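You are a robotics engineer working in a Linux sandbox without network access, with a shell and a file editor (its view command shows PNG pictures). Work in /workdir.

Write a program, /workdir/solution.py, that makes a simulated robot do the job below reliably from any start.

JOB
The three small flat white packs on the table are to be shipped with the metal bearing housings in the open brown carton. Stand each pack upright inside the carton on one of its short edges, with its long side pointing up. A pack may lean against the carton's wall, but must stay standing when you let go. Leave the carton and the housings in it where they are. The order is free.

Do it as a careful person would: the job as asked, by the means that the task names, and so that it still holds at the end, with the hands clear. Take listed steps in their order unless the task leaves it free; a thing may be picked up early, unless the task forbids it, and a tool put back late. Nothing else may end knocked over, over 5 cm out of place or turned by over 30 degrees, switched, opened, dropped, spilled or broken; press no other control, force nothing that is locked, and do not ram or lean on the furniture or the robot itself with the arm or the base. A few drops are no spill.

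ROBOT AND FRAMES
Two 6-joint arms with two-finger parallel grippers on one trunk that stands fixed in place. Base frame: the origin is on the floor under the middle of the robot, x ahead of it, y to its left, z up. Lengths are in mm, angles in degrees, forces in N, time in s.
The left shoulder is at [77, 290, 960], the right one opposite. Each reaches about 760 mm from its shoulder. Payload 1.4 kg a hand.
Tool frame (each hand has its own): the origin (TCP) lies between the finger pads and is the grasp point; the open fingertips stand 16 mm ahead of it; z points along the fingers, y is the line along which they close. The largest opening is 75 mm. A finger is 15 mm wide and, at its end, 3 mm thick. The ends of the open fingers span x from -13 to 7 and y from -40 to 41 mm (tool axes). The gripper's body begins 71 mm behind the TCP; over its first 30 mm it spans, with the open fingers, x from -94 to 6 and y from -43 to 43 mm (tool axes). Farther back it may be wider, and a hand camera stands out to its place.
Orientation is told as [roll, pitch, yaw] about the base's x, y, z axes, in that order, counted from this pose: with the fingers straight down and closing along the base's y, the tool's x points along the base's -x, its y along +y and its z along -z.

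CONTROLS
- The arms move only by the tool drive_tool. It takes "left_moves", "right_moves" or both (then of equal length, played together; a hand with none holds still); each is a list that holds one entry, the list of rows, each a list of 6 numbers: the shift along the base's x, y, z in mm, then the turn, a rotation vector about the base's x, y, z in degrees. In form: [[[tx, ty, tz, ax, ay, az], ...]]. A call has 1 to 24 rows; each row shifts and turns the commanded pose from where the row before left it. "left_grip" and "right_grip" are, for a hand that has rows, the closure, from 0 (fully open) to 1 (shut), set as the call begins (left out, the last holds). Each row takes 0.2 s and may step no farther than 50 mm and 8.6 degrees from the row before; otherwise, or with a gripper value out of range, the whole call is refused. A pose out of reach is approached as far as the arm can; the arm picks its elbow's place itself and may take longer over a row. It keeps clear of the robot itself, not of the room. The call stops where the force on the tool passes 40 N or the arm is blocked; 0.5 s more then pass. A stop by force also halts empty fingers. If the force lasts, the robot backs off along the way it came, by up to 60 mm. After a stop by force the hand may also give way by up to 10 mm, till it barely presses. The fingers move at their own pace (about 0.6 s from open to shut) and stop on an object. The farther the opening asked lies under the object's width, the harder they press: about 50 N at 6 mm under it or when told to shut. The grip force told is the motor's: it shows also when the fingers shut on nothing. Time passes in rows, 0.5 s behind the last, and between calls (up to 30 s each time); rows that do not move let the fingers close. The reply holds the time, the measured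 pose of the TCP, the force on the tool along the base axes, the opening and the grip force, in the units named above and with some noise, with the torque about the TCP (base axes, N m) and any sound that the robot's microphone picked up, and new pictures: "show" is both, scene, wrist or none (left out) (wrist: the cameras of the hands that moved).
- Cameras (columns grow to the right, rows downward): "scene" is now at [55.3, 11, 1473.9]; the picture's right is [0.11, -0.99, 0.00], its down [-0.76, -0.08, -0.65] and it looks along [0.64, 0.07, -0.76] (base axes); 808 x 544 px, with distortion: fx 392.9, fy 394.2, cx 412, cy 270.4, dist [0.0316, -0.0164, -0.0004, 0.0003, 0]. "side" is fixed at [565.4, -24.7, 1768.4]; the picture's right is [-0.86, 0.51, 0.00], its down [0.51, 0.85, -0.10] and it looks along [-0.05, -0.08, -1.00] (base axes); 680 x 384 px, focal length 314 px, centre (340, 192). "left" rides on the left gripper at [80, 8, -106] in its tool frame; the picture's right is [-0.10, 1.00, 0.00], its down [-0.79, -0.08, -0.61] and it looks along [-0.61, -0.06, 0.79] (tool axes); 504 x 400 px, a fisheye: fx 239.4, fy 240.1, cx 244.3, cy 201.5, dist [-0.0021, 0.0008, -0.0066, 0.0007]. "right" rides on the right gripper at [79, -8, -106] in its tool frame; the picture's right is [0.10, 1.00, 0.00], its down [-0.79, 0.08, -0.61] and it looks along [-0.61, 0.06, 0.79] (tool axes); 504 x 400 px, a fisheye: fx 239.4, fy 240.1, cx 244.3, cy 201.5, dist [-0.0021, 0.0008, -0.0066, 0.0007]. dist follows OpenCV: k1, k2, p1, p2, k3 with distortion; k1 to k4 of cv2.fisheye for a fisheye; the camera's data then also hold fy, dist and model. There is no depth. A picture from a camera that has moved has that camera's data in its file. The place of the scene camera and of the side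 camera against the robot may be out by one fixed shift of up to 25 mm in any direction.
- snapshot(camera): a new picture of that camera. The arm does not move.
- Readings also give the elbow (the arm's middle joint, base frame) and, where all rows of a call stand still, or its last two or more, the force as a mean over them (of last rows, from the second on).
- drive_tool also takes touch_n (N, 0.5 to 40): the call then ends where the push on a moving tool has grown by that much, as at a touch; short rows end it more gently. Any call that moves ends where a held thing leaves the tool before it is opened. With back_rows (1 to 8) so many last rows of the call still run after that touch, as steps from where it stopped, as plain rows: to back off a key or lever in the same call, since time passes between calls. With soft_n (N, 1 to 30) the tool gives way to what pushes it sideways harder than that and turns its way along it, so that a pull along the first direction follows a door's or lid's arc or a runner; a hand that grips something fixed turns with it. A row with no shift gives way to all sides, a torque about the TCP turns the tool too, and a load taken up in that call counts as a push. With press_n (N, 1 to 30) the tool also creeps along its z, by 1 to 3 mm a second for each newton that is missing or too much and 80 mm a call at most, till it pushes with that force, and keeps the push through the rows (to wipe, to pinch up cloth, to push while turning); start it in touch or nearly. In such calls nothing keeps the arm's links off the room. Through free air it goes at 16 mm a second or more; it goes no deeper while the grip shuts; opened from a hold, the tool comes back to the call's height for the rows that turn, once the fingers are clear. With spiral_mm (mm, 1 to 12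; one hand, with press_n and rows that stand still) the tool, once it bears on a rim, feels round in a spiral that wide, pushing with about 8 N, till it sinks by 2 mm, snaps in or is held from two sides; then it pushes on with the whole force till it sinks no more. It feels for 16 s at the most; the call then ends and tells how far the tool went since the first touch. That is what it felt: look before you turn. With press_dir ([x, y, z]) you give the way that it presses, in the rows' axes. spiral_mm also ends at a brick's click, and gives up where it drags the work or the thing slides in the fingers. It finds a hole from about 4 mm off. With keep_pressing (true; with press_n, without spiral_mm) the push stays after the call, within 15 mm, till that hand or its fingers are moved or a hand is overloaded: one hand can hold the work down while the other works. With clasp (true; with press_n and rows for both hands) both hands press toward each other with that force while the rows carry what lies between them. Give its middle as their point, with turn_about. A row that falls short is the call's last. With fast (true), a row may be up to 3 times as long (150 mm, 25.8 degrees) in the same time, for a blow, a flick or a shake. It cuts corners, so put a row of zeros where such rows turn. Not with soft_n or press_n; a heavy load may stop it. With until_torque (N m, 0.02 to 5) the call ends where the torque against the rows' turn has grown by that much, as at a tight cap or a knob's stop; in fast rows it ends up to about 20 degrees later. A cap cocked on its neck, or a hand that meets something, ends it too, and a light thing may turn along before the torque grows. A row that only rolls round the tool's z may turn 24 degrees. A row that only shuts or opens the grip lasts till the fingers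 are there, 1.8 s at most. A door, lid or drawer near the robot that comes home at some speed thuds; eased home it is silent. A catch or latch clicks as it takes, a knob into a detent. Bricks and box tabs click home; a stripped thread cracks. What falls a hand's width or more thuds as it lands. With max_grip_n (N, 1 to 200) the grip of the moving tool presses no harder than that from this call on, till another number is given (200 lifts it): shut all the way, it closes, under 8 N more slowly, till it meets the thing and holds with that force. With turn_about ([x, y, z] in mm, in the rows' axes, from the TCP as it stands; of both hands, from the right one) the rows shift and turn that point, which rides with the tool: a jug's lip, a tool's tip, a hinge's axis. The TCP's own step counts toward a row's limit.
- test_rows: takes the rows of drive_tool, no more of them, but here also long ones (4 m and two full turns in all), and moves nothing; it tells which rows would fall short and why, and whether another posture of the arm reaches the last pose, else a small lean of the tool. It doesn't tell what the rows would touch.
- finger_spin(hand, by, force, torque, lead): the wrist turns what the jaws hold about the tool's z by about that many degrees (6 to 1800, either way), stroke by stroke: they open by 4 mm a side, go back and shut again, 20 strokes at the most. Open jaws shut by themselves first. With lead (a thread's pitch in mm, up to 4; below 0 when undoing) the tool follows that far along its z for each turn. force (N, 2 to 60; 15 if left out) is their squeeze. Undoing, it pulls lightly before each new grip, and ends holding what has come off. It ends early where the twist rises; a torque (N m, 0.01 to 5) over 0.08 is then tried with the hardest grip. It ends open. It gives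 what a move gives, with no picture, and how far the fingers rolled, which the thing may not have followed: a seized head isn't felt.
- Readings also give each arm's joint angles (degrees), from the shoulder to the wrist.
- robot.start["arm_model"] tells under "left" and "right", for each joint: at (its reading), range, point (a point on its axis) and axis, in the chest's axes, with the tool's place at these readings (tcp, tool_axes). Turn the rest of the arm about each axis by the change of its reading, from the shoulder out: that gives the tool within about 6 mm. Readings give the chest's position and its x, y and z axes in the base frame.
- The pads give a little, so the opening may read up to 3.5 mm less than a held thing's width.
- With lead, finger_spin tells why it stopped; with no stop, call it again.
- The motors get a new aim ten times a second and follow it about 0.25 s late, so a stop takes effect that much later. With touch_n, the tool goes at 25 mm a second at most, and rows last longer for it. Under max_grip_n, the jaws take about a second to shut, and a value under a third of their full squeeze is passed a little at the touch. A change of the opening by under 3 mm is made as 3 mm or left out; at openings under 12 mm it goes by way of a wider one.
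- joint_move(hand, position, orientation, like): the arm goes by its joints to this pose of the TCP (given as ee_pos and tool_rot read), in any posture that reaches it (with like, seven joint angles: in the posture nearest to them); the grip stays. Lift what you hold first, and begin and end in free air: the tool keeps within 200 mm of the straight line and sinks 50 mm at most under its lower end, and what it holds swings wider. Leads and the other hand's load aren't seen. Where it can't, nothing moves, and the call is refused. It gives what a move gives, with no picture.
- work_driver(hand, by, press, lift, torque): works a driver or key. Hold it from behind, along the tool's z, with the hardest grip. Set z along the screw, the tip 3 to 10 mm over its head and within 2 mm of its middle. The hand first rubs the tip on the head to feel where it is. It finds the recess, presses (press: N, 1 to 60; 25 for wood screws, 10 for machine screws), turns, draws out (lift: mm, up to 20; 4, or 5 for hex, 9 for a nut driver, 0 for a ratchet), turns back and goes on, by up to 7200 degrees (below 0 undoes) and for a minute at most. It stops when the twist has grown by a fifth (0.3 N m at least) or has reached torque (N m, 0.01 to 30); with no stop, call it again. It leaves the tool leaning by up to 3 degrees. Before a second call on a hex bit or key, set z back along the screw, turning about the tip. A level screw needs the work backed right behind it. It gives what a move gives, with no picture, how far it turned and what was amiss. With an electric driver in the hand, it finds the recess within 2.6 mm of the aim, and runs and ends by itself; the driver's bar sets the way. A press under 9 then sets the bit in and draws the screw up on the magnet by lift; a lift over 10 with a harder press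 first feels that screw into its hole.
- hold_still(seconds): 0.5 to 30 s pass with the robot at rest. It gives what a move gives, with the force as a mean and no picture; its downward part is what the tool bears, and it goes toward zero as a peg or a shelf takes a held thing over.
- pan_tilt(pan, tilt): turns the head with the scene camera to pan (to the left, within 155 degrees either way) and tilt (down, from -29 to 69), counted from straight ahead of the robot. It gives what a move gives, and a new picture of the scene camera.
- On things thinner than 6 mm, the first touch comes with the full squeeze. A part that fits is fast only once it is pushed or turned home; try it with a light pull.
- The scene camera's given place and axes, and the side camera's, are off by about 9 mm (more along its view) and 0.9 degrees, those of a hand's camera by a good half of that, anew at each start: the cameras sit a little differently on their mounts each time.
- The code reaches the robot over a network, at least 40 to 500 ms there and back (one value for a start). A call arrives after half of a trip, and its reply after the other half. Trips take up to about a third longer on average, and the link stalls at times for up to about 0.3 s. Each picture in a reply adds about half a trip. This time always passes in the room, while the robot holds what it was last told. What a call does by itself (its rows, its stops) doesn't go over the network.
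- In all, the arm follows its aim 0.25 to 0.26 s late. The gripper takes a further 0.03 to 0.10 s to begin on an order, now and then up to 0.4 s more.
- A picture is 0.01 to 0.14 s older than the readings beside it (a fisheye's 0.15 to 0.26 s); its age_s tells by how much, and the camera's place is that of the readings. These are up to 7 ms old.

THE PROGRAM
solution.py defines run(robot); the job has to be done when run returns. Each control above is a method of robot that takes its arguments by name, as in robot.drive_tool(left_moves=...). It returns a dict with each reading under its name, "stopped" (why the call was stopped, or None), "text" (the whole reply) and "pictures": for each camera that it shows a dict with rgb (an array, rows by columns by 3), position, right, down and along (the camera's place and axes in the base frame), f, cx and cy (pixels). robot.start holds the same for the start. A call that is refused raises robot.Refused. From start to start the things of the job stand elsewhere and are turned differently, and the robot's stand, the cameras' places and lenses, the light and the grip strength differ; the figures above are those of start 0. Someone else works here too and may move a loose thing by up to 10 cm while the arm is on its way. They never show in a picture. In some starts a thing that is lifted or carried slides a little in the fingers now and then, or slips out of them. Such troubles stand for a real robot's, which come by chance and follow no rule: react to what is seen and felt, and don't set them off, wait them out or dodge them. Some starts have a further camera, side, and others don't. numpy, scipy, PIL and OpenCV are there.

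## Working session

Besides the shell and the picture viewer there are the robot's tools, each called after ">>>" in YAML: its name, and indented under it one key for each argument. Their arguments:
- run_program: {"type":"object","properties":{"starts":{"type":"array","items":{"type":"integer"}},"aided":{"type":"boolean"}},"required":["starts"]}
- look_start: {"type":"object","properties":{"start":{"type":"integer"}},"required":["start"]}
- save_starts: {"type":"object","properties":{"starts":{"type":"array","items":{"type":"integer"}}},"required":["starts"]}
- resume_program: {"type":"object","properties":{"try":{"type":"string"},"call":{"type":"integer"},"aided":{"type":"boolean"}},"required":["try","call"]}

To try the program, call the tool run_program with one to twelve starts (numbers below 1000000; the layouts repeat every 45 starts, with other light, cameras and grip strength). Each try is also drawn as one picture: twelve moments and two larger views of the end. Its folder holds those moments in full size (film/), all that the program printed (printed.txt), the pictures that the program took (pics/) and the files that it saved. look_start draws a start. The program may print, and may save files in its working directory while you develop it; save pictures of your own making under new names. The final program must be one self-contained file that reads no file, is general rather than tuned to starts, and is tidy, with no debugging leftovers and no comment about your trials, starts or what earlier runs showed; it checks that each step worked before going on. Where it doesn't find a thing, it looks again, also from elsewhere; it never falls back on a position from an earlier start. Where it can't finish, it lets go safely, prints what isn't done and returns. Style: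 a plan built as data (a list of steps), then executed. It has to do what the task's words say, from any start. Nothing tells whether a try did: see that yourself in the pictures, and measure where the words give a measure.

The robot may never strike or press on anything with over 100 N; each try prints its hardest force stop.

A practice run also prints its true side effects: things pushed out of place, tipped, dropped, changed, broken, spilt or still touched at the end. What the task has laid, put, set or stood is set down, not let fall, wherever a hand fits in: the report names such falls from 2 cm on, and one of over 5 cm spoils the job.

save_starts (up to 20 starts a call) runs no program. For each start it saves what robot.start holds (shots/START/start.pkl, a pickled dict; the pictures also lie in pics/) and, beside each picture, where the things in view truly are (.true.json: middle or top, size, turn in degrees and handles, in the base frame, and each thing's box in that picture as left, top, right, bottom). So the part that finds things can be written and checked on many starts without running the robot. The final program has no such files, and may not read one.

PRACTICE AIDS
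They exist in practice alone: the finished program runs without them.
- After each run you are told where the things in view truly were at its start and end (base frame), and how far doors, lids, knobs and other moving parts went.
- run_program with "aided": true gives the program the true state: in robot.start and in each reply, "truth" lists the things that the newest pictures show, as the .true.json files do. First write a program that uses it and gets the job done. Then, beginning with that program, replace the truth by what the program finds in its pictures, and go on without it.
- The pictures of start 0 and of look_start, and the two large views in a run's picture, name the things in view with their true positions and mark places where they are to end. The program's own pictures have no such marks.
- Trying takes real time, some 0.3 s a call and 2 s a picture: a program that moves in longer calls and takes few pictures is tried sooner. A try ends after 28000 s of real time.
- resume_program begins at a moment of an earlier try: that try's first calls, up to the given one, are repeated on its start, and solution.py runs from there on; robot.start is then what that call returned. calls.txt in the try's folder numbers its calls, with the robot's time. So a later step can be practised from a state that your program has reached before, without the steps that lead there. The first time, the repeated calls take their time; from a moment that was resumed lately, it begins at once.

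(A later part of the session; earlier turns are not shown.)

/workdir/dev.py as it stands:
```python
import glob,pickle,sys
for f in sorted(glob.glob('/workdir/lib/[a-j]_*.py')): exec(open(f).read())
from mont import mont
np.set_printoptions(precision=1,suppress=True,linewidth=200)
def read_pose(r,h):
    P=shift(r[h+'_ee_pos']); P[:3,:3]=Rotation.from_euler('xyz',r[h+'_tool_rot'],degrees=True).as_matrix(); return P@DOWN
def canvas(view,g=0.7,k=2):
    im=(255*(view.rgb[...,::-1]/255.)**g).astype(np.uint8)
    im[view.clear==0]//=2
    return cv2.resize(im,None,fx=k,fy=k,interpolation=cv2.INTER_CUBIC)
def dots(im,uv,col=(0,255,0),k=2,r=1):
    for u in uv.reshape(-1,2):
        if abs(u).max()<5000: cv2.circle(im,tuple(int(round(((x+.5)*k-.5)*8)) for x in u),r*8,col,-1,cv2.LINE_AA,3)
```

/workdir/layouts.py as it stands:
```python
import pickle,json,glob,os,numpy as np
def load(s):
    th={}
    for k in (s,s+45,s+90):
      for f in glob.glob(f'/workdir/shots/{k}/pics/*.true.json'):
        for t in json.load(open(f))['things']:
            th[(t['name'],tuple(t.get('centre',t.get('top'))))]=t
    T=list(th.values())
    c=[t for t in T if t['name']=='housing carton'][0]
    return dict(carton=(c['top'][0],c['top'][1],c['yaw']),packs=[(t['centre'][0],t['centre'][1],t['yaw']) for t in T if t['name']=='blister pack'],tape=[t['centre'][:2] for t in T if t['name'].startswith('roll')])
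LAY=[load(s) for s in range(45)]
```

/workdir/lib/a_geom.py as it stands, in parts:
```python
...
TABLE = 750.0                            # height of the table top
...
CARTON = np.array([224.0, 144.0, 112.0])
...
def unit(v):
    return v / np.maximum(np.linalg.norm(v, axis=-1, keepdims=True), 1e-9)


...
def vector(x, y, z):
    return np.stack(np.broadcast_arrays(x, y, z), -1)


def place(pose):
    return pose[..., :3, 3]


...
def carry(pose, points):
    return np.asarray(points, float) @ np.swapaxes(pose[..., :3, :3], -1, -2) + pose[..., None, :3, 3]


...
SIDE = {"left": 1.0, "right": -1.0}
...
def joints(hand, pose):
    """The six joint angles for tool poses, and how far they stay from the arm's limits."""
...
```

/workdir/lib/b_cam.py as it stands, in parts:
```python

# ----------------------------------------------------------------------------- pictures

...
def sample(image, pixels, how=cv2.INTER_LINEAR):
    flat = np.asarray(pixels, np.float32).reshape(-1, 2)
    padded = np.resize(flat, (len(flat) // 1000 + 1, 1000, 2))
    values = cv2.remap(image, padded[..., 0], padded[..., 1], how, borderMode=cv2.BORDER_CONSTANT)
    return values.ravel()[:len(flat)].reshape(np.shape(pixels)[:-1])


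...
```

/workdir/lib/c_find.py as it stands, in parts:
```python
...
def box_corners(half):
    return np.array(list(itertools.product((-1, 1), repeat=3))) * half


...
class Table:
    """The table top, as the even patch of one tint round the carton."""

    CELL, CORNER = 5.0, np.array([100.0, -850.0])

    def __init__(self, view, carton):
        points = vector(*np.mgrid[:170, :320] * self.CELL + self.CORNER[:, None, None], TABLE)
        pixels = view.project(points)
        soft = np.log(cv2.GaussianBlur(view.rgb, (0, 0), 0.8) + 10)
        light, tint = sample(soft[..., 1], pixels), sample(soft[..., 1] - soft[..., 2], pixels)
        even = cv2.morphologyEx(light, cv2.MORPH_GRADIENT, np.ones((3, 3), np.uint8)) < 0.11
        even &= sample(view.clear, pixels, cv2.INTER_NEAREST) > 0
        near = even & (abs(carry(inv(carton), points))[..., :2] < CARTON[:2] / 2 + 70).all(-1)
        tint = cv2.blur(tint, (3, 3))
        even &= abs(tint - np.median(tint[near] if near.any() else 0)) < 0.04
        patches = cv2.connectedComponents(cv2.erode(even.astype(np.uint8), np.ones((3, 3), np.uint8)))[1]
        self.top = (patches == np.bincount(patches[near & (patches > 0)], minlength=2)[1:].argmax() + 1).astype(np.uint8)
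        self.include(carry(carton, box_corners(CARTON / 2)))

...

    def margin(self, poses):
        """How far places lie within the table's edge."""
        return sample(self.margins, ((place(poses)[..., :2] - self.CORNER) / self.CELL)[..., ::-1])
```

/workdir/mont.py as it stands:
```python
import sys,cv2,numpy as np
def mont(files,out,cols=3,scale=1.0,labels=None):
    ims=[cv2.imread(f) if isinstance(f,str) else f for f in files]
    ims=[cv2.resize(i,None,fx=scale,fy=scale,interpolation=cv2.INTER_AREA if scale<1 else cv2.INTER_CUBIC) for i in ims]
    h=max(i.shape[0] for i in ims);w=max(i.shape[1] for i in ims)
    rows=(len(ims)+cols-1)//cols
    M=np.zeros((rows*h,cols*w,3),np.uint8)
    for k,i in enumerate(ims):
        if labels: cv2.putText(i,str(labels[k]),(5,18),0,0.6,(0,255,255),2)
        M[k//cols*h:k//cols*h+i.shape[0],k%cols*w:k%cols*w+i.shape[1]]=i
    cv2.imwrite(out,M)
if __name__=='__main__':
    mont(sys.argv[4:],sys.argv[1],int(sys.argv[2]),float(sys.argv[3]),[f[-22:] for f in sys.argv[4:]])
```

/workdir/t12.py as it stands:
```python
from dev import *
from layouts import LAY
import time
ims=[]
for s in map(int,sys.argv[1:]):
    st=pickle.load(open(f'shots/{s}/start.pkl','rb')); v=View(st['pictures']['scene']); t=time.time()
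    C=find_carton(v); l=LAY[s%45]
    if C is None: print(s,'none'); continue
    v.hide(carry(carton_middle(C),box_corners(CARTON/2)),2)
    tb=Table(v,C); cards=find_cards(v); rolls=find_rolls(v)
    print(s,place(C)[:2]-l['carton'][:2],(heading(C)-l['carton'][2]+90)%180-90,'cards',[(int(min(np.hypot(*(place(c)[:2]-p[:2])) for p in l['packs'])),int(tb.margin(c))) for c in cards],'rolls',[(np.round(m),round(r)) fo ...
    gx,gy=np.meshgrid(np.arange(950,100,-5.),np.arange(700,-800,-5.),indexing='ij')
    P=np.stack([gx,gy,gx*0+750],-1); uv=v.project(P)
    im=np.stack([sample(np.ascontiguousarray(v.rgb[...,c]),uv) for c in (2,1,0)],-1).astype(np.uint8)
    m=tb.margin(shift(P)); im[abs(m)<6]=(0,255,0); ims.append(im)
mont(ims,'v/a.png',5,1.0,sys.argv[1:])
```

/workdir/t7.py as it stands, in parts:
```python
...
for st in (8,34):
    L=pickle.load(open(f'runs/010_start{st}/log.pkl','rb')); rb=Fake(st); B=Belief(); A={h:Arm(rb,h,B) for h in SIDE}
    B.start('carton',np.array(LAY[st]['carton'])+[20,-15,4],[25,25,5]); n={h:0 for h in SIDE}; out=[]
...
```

View /workdir/v/a.png

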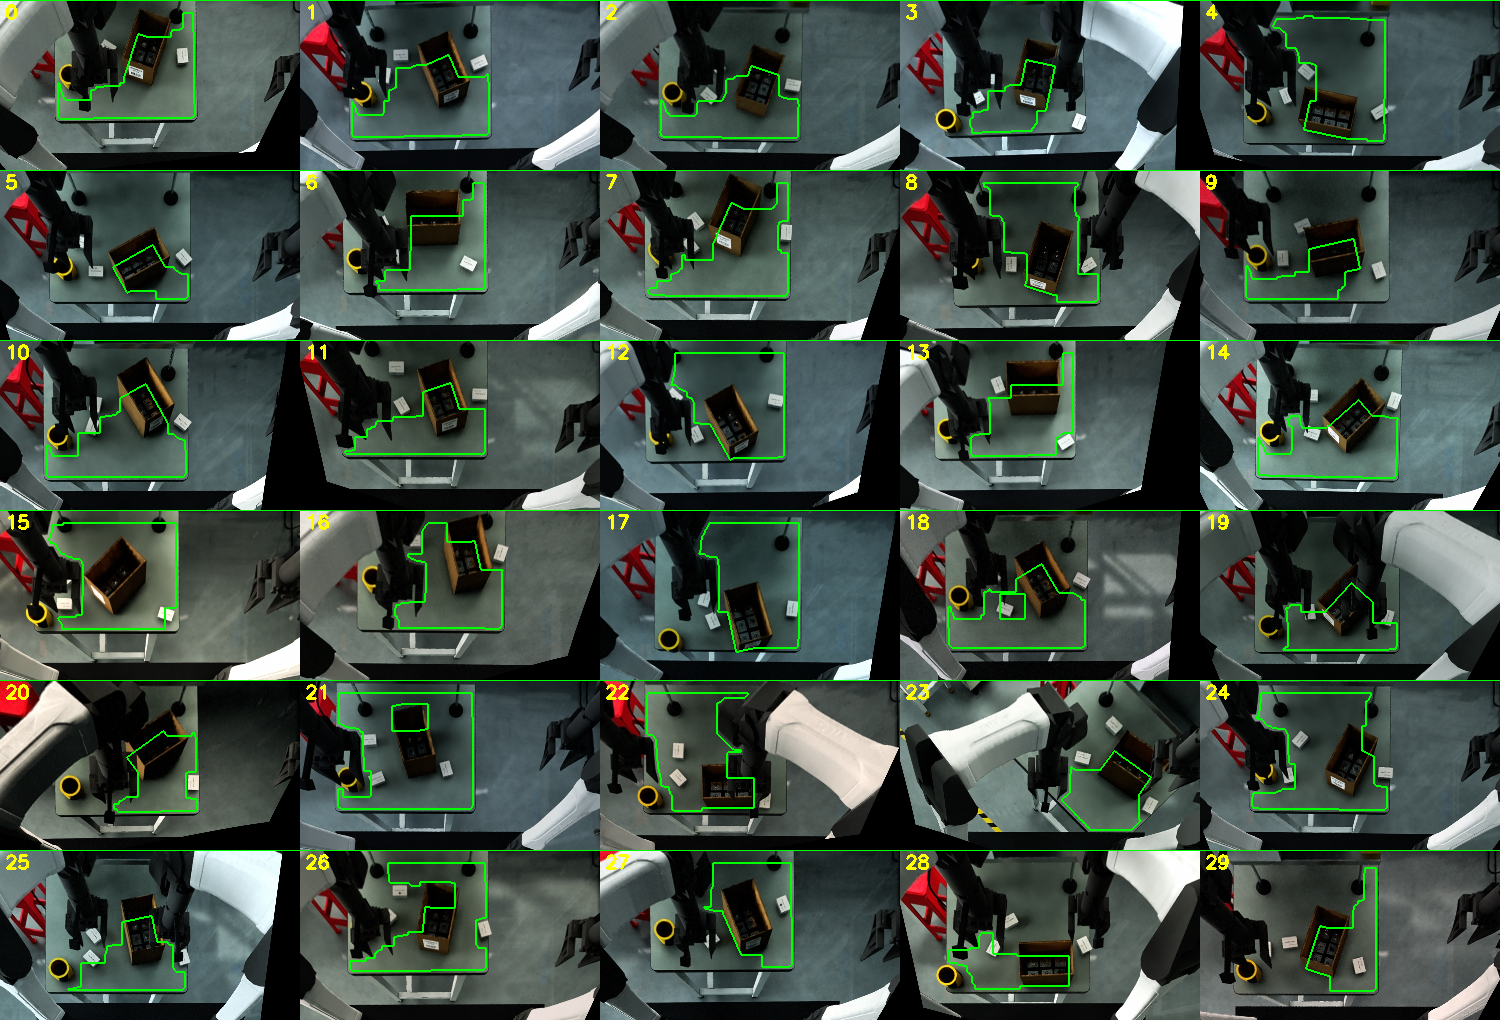

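```bash
cd /workdir && python - <<'EOF'
s=open('/workdir/lib/c_find.py').read()
old=s[s.index('        self.top = (patches =='):s.index('    def margin(self')]
new='''        touching = np.nonzero(np.bincount(patches[near], minlength=1)[1:] > 60)[0] + 1
        self.outline = np.zeros((0, 2), np.float32)
        self.include(points[np.isin(patches, touching)])
        self.include(carry(carton, box_corners(CARTON / 2)))

    def include(self, points):
        """Adds points that are known to be on the table, and all between them."""
        self.outline = np.vstack([self.outline, np.asarray(points)[:, :2]]).astype(np.float32)
        if len(self.outline):
            self.outline = cv2.convexHull(self.outline)[:, 0]

'''
s=s.replace(old,new)
s=s[:s.index('        return sample(self.margins')]+'''        inward = unit(np.roll(self.outline, -1, 0) - self.outline)[:, ::-1] * [-1, 1]
        return ((place(poses)[..., None, :2] - self.outline) * inward).sum(-1).min(-1)
'''
s=s.replace('''    CELL, CORNER = 5.0, np.array([100.0, -850.0])

''','').replace("vector(*np.mgrid[:170, :320] * self.CELL + self.CORNER[:, None, None], TABLE)","vector(*np.mgrid[100:950:5, -850:750:5], TABLE)")
open('/workdir/lib/c_find.py','w').write(s)
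EOF
python t12.py $(seq 15 49) | cut -c1-100 | awk '{print $1,$2,$3,$4,$5,$6,$7,$8,$9,$10,$11,$12}' | tail -20
```

```text
30 [21. 3.6] -3.0 cards [(20, 35), (28, -46)] rolls [(array([551., 395.]),
31 [ 0.1 -13.3] -3.0 cards [(15, -40)] rolls [(array([564., 377.]), 49)]
32 [-7.5 1.5] 0.9999999999999858 cards [(11, 25)] rolls [(array([490., 344.]), 48)] [[484.0,
33 [14.5 9.9] -1.0 cards [(18, 101), (14, -26), (21, 22)] rolls
34 [ 3.9 -10.2] 1.0 cards [(7, 183), (19, 21)] rolls []
35 [17.7 -2. ] 2.0 cards [(17, 16), (13, 124)] rolls [(array([436.,
36 [12.1 7.6] 0.0 cards [(7, 2), (580, -582)] rolls [(array([419., 389.]),
37 [-7.8 -3.4] -4.0 cards [(9, 44), (4, 181), (5, 75)] rolls
38 [-15. -1.3] -1.0 cards [(16, -20), (15, -124)] rolls [(array([520., 413.]),
39 [-2.1 16.2] 1.0 cards [(18, 126)] rolls [(array([380., 434.]), 48)] [[405.0,
40 [12.1 2.3] 3.0 cards [(10, -29), (7, 149)] rolls [(array([449., 384.]),
41 [19. -4.6] 0.0 cards [(26, 15), (27, 201)] rolls [(array([493., 455.]),
42 [32.9 3.7] 1.4210854715202004e-14 cards [(29, -21)] rolls [] [[405.0, 405.0]] 0.4
43 [-13.5 -8.8] 2.0 cards [(17, 13), (23, 140)] rolls [(array([445., 428.]),
44 [-0.7 20.1] 1.0 cards [(14, -113), (29, -112), (28, -198)] rolls
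45 [ 6.2 -20.2] 1.0 cards [(17, 43), (22, -40)] rolls []
46 [-1.7 13.3] 2.0 cards [(11, -17)] rolls [(array([434., 404.]), 51)] [[448.0,
47 [-17.2 2. ] 0.0 cards [(19, 31)] rolls [(array([446., 335.]), 50)]
48 [ 2.7 -0. ] -2.0 cards [(2, -49), (11, 156)] rolls
49 [ 2.1 -1.4] -1.0 cards [(4, -48)] rolls [(array([383., 384.]), 51)]
```

View /workdir/v/a.png

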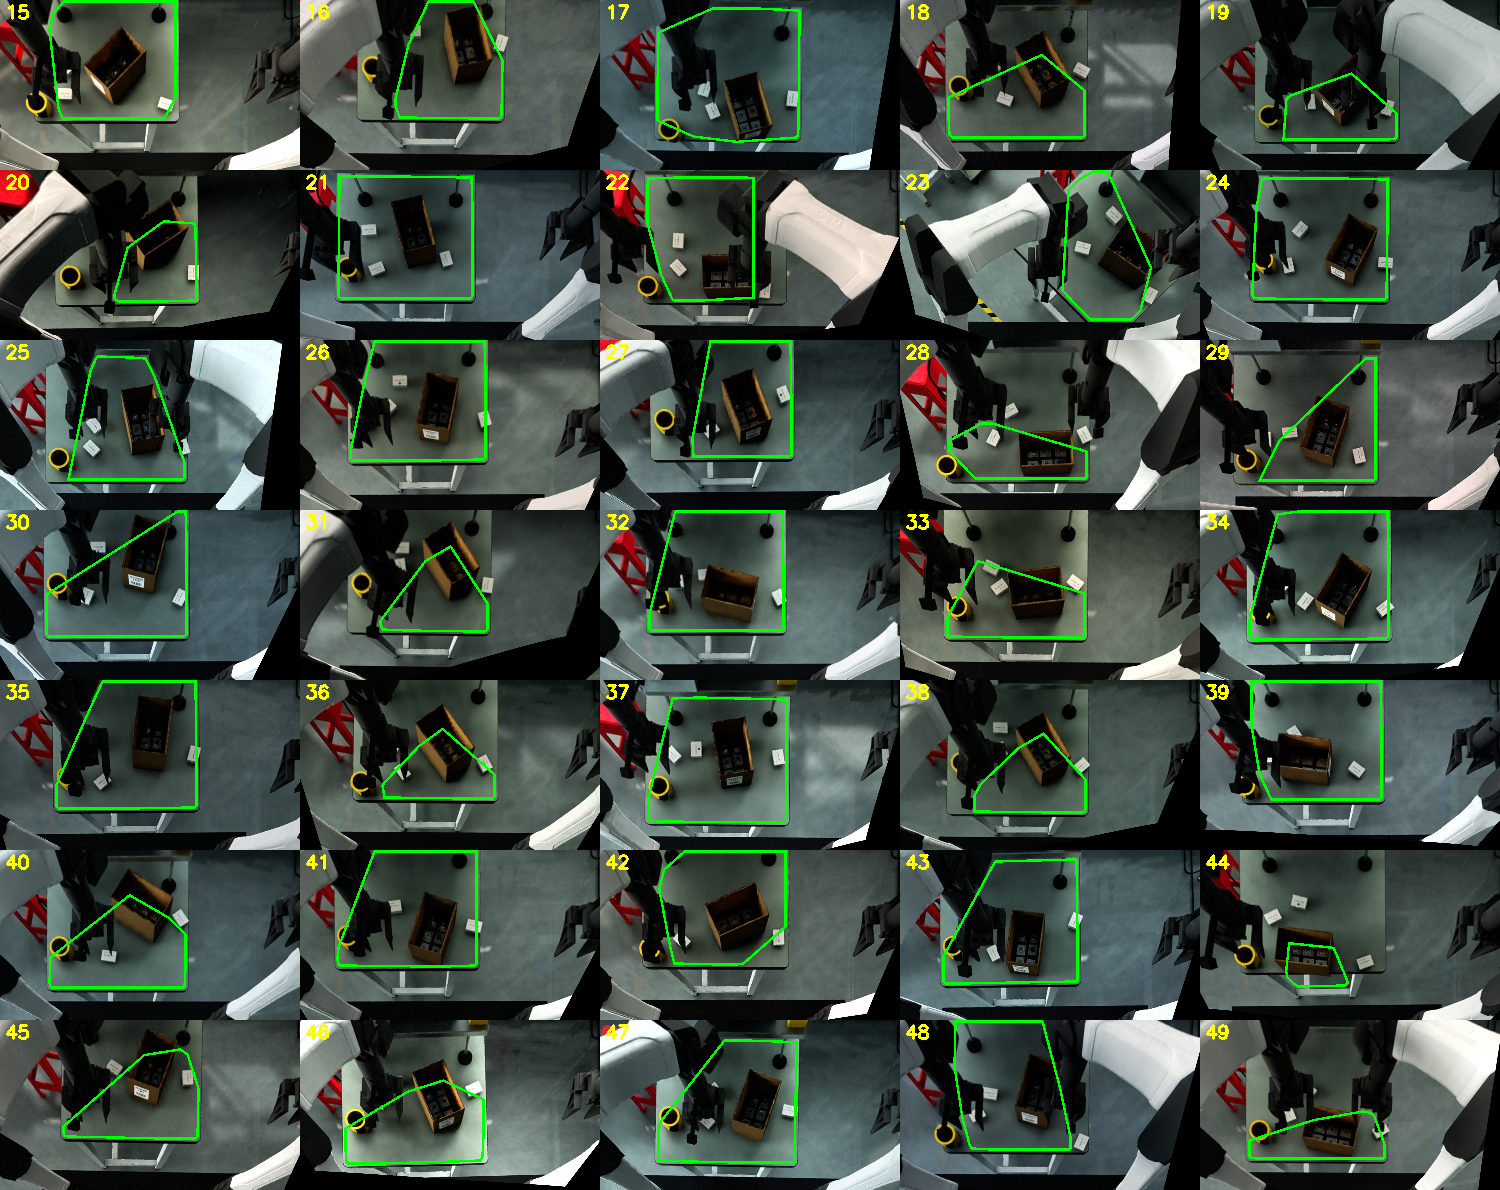

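```bash
cd /workdir && cat > t14.py <<'EOF'
from dev import *
import matplotlib; matplotlib.use('Agg'); import matplotlib.pyplot as plt
fig,ax=plt.subplots(4,6,figsize=(15,8)); r=0
for st in (8,34):
  L=pickle.load(open(f'runs/010_start{st}/log.pkl','rb'))
  for hand in SIDE:
    D=[]
    for tag,s,rp,aim in L:
        h=list(s['pictures'])[0]
        if h!=hand: continue
        D.append((joints(h,read_pose(rp,h))[0],joints(h,aim)[0]))
    D=np.array(D); dq=np.diff(D[:,0],axis=0); lead=(D[:,1]-D[:,0])[1:]
    for j in range(6): ax[r,j].plot(np.clip(dq[:,j],-10,10),lead[:,j],'.'); ax[r,j].set_ylim(-2,2); ax[r,j].grid()
    r+=1
plt.tight_layout(); plt.savefig('v/a.png',dpi=70)
EOF
python t14.py; head -30 runs/012_start107/calls.txt | cut -c1-200
```

```text
1 1.4 s drive_tool
2 3.6 s drive_tool
3 3.8 s snapshot
4 5.5 s drive_tool
5 5.7 s snapshot
6 8.0 s drive_tool
7 8.1 s snapshot
8 10.3 s drive_tool
9 10.4 s snapshot
10 12.2 s drive_tool
11 12.3 s snapshot
12 14.0 s drive_tool
13 14.1 s snapshot
14 15.4 s drive_tool
15 16.4 s drive_tool
16 16.5 s snapshot
17 17.7 s drive_tool
18 18.7 s drive_tool
19 18.8 s snapshot
20 20.1 s drive_tool
21 21.2 s drive_tool
22 22.2 s drive_tool
23 23.2 s drive_tool
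24 27.2 s drive_tool
25 27.3 s snapshot
26 29.1 s drive_tool
27 29.1 s snapshot
28 32.1 s drive_tool
29 33.1 s drive_tool
30 34.1 s drive_toolTraceback (most recent call last):
  File "/workdir/t14.py", line 2, in <module>
    import matplotlib; matplotlib.use('Agg'); import matplotlib.pyplot as plt
    ^^^^^^^^^^^^^^^^^
ModuleNotFoundError: No module named 'matplotlib'
```

```bash
cd /workdir && cat > t14.py <<'EOF'
from dev import *
np.set_printoptions(precision=2,suppress=True,linewidth=200)
for st in (8,34):
  L=pickle.load(open(f'runs/010_start{st}/log.pkl','rb'))
  for hand in SIDE:
    D=[]
    for tag,s,rp,aim in L:
        h=list(s['pictures'])[0]
        if h!=hand: continue
        D.append((joints(h,read_pose(rp,h))[0],joints(h,aim)[0]))
    D=np.array(D); dq=np.diff(D[:,0],axis=0); lead=(D[:,1]-D[:,0])[1:]
    print(st,hand,len(D))
    for j in range(6):
        p,m=lead[dq[:,j]>1,j],lead[dq[:,j]<-1,j]
        print('  ',j,'+',np.sort(p),'-',np.sort(m))
EOF
python t14.py
```

```text
8 left 19
   0 + [0.15 0.22 0.25 0.29 0.3  0.31 0.43 0.45] - [-0.37 -0.32 -0.29 -0.28 -0.19 -0.08]
   1 + [0.19 0.19 0.2  0.28 0.29 0.38 0.44 0.57 1.04] - [-0.91 -0.82 -0.81 -0.64 -0.56 -0.49 -0.49]
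   2 + [0.23 0.32 0.41 0.51 0.63 0.76] - [-0.95 -0.73 -0.48 -0.22 -0.15 -0.15  0.31  0.86]
   3 + [-0.65  0.07  0.13  0.17  0.32  0.34  0.35  0.54  0.71] - [-0.58 -0.57 -0.45 -0.36 -0.33 -0.2  -0.19]
   4 + [0.3  0.3  0.32 0.48 0.5  0.51 0.68] - [-0.73 -0.6  -0.6  -0.47 -0.33 -0.31 -0.14 -0.12]
   5 + [0.15 0.22 0.25 0.25 0.34 0.43 0.53 0.54] - [-0.68 -0.39 -0.37 -0.31 -0.3  -0.27 -0.23 -0.05]
8 right 19
   0 + [-0.16  0.14  0.17  0.25  0.3   0.34] - [-0.32 -0.31 -0.29 -0.24 -0.2  -0.16 -0.15 -0.06]
   1 + [0.58 0.61 0.64 0.76 0.77 0.8  1.08] - [-0.78 -0.75 -0.47 -0.43 -0.4  -0.33 -0.33]
   2 + [-0.3   0.23  0.24  0.29  0.42  0.64  0.84] - [-1.17 -0.86 -0.77 -0.56 -0.51 -0.47 -0.46 -0.26 -0.21]
   3 + [0.09 0.21 0.27 0.32 0.32 0.34 0.34 0.39 0.79] - [-0.76 -0.71 -0.65 -0.36 -0.31 -0.28  0.06]
   4 + [0.14 0.2  0.28 0.35 0.37 0.45 0.49] - [-0.4  -0.39 -0.38 -0.36 -0.28 -0.21 -0.19 -0.17 -0.14]
   5 + [-0.01  0.21  0.28  0.41  0.54  0.58  0.61  0.64] - [-0.52 -0.44 -0.41 -0.36 -0.35 -0.25 -0.25 -0.11]
34 left 19
   0 + [0.14 0.25 0.38 0.4  0.47] - [-0.36 -0.34 -0.25 -0.23 -0.23 -0.22 -0.07 -0.  ]
   1 + [-0.19  0.08  0.36  0.4   0.4   0.51  1.34  1.62] - [-0.87 -0.73 -0.53 -0.51 -0.43 -0.43 -0.36  0.36]
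   2 + [-0.18 -0.06  0.09  0.25  0.32  0.37  0.42  0.59] - [-2.28 -1.98 -0.71 -0.62 -0.27 -0.07  0.35  1.48]
   3 + [-0.89 -0.01  0.12  0.35  0.38  1.32  1.33] - [-0.83 -0.61 -0.56 -0.41 -0.37 -0.28 -0.02  0.1 ]
   4 + [0.33 0.42 0.63 0.71 0.73] - [-0.64 -0.62 -0.52 -0.5  -0.41 -0.4  -0.37 -0.25 -0.16  0.01  0.02]
   5 + [0.16 0.19 0.23 0.33 0.36 0.39 0.41 0.43 0.51 0.53] - [-0.47 -0.42 -0.32 -0.31 -0.23  0.11]
34 right 19
   0 + [-0.3   0.06  0.09  0.14  0.16  0.18  0.31  0.33] - [-0.39 -0.33 -0.31 -0.25 -0.16 -0.15 -0.09]
   1 + [0.26 0.52 0.65 0.73 0.95 1.08] - [-0.8  -0.78 -0.78 -0.78 -0.57 -0.49 -0.06  0.72]
   2 + [0.19 0.22 0.25 0.31 0.52 0.59 0.81 0.87] - [-0.95 -0.93 -0.85 -0.76 -0.26 -0.16 -0.08 -0.01]
   3 + [-0.96 -0.01  0.14  0.4   0.49  0.67  0.92  6.1 ] - [-0.88 -0.85 -0.62 -0.61 -0.53 -0.46 -0.24 -0.14]
   4 + [0.14 0.17 0.2  0.22 0.46 0.47 0.54 0.55] - [-0.61 -0.56 -0.53 -0.47 -0.47 -0.42 -0.38 -0.33]
   5 + [0.17 0.19 0.2  0.21 0.24 0.3  0.39 0.39 0.51] - [-1.08 -0.68 -0.37 -0.37 -0.36 -0.31 -0.18]
```

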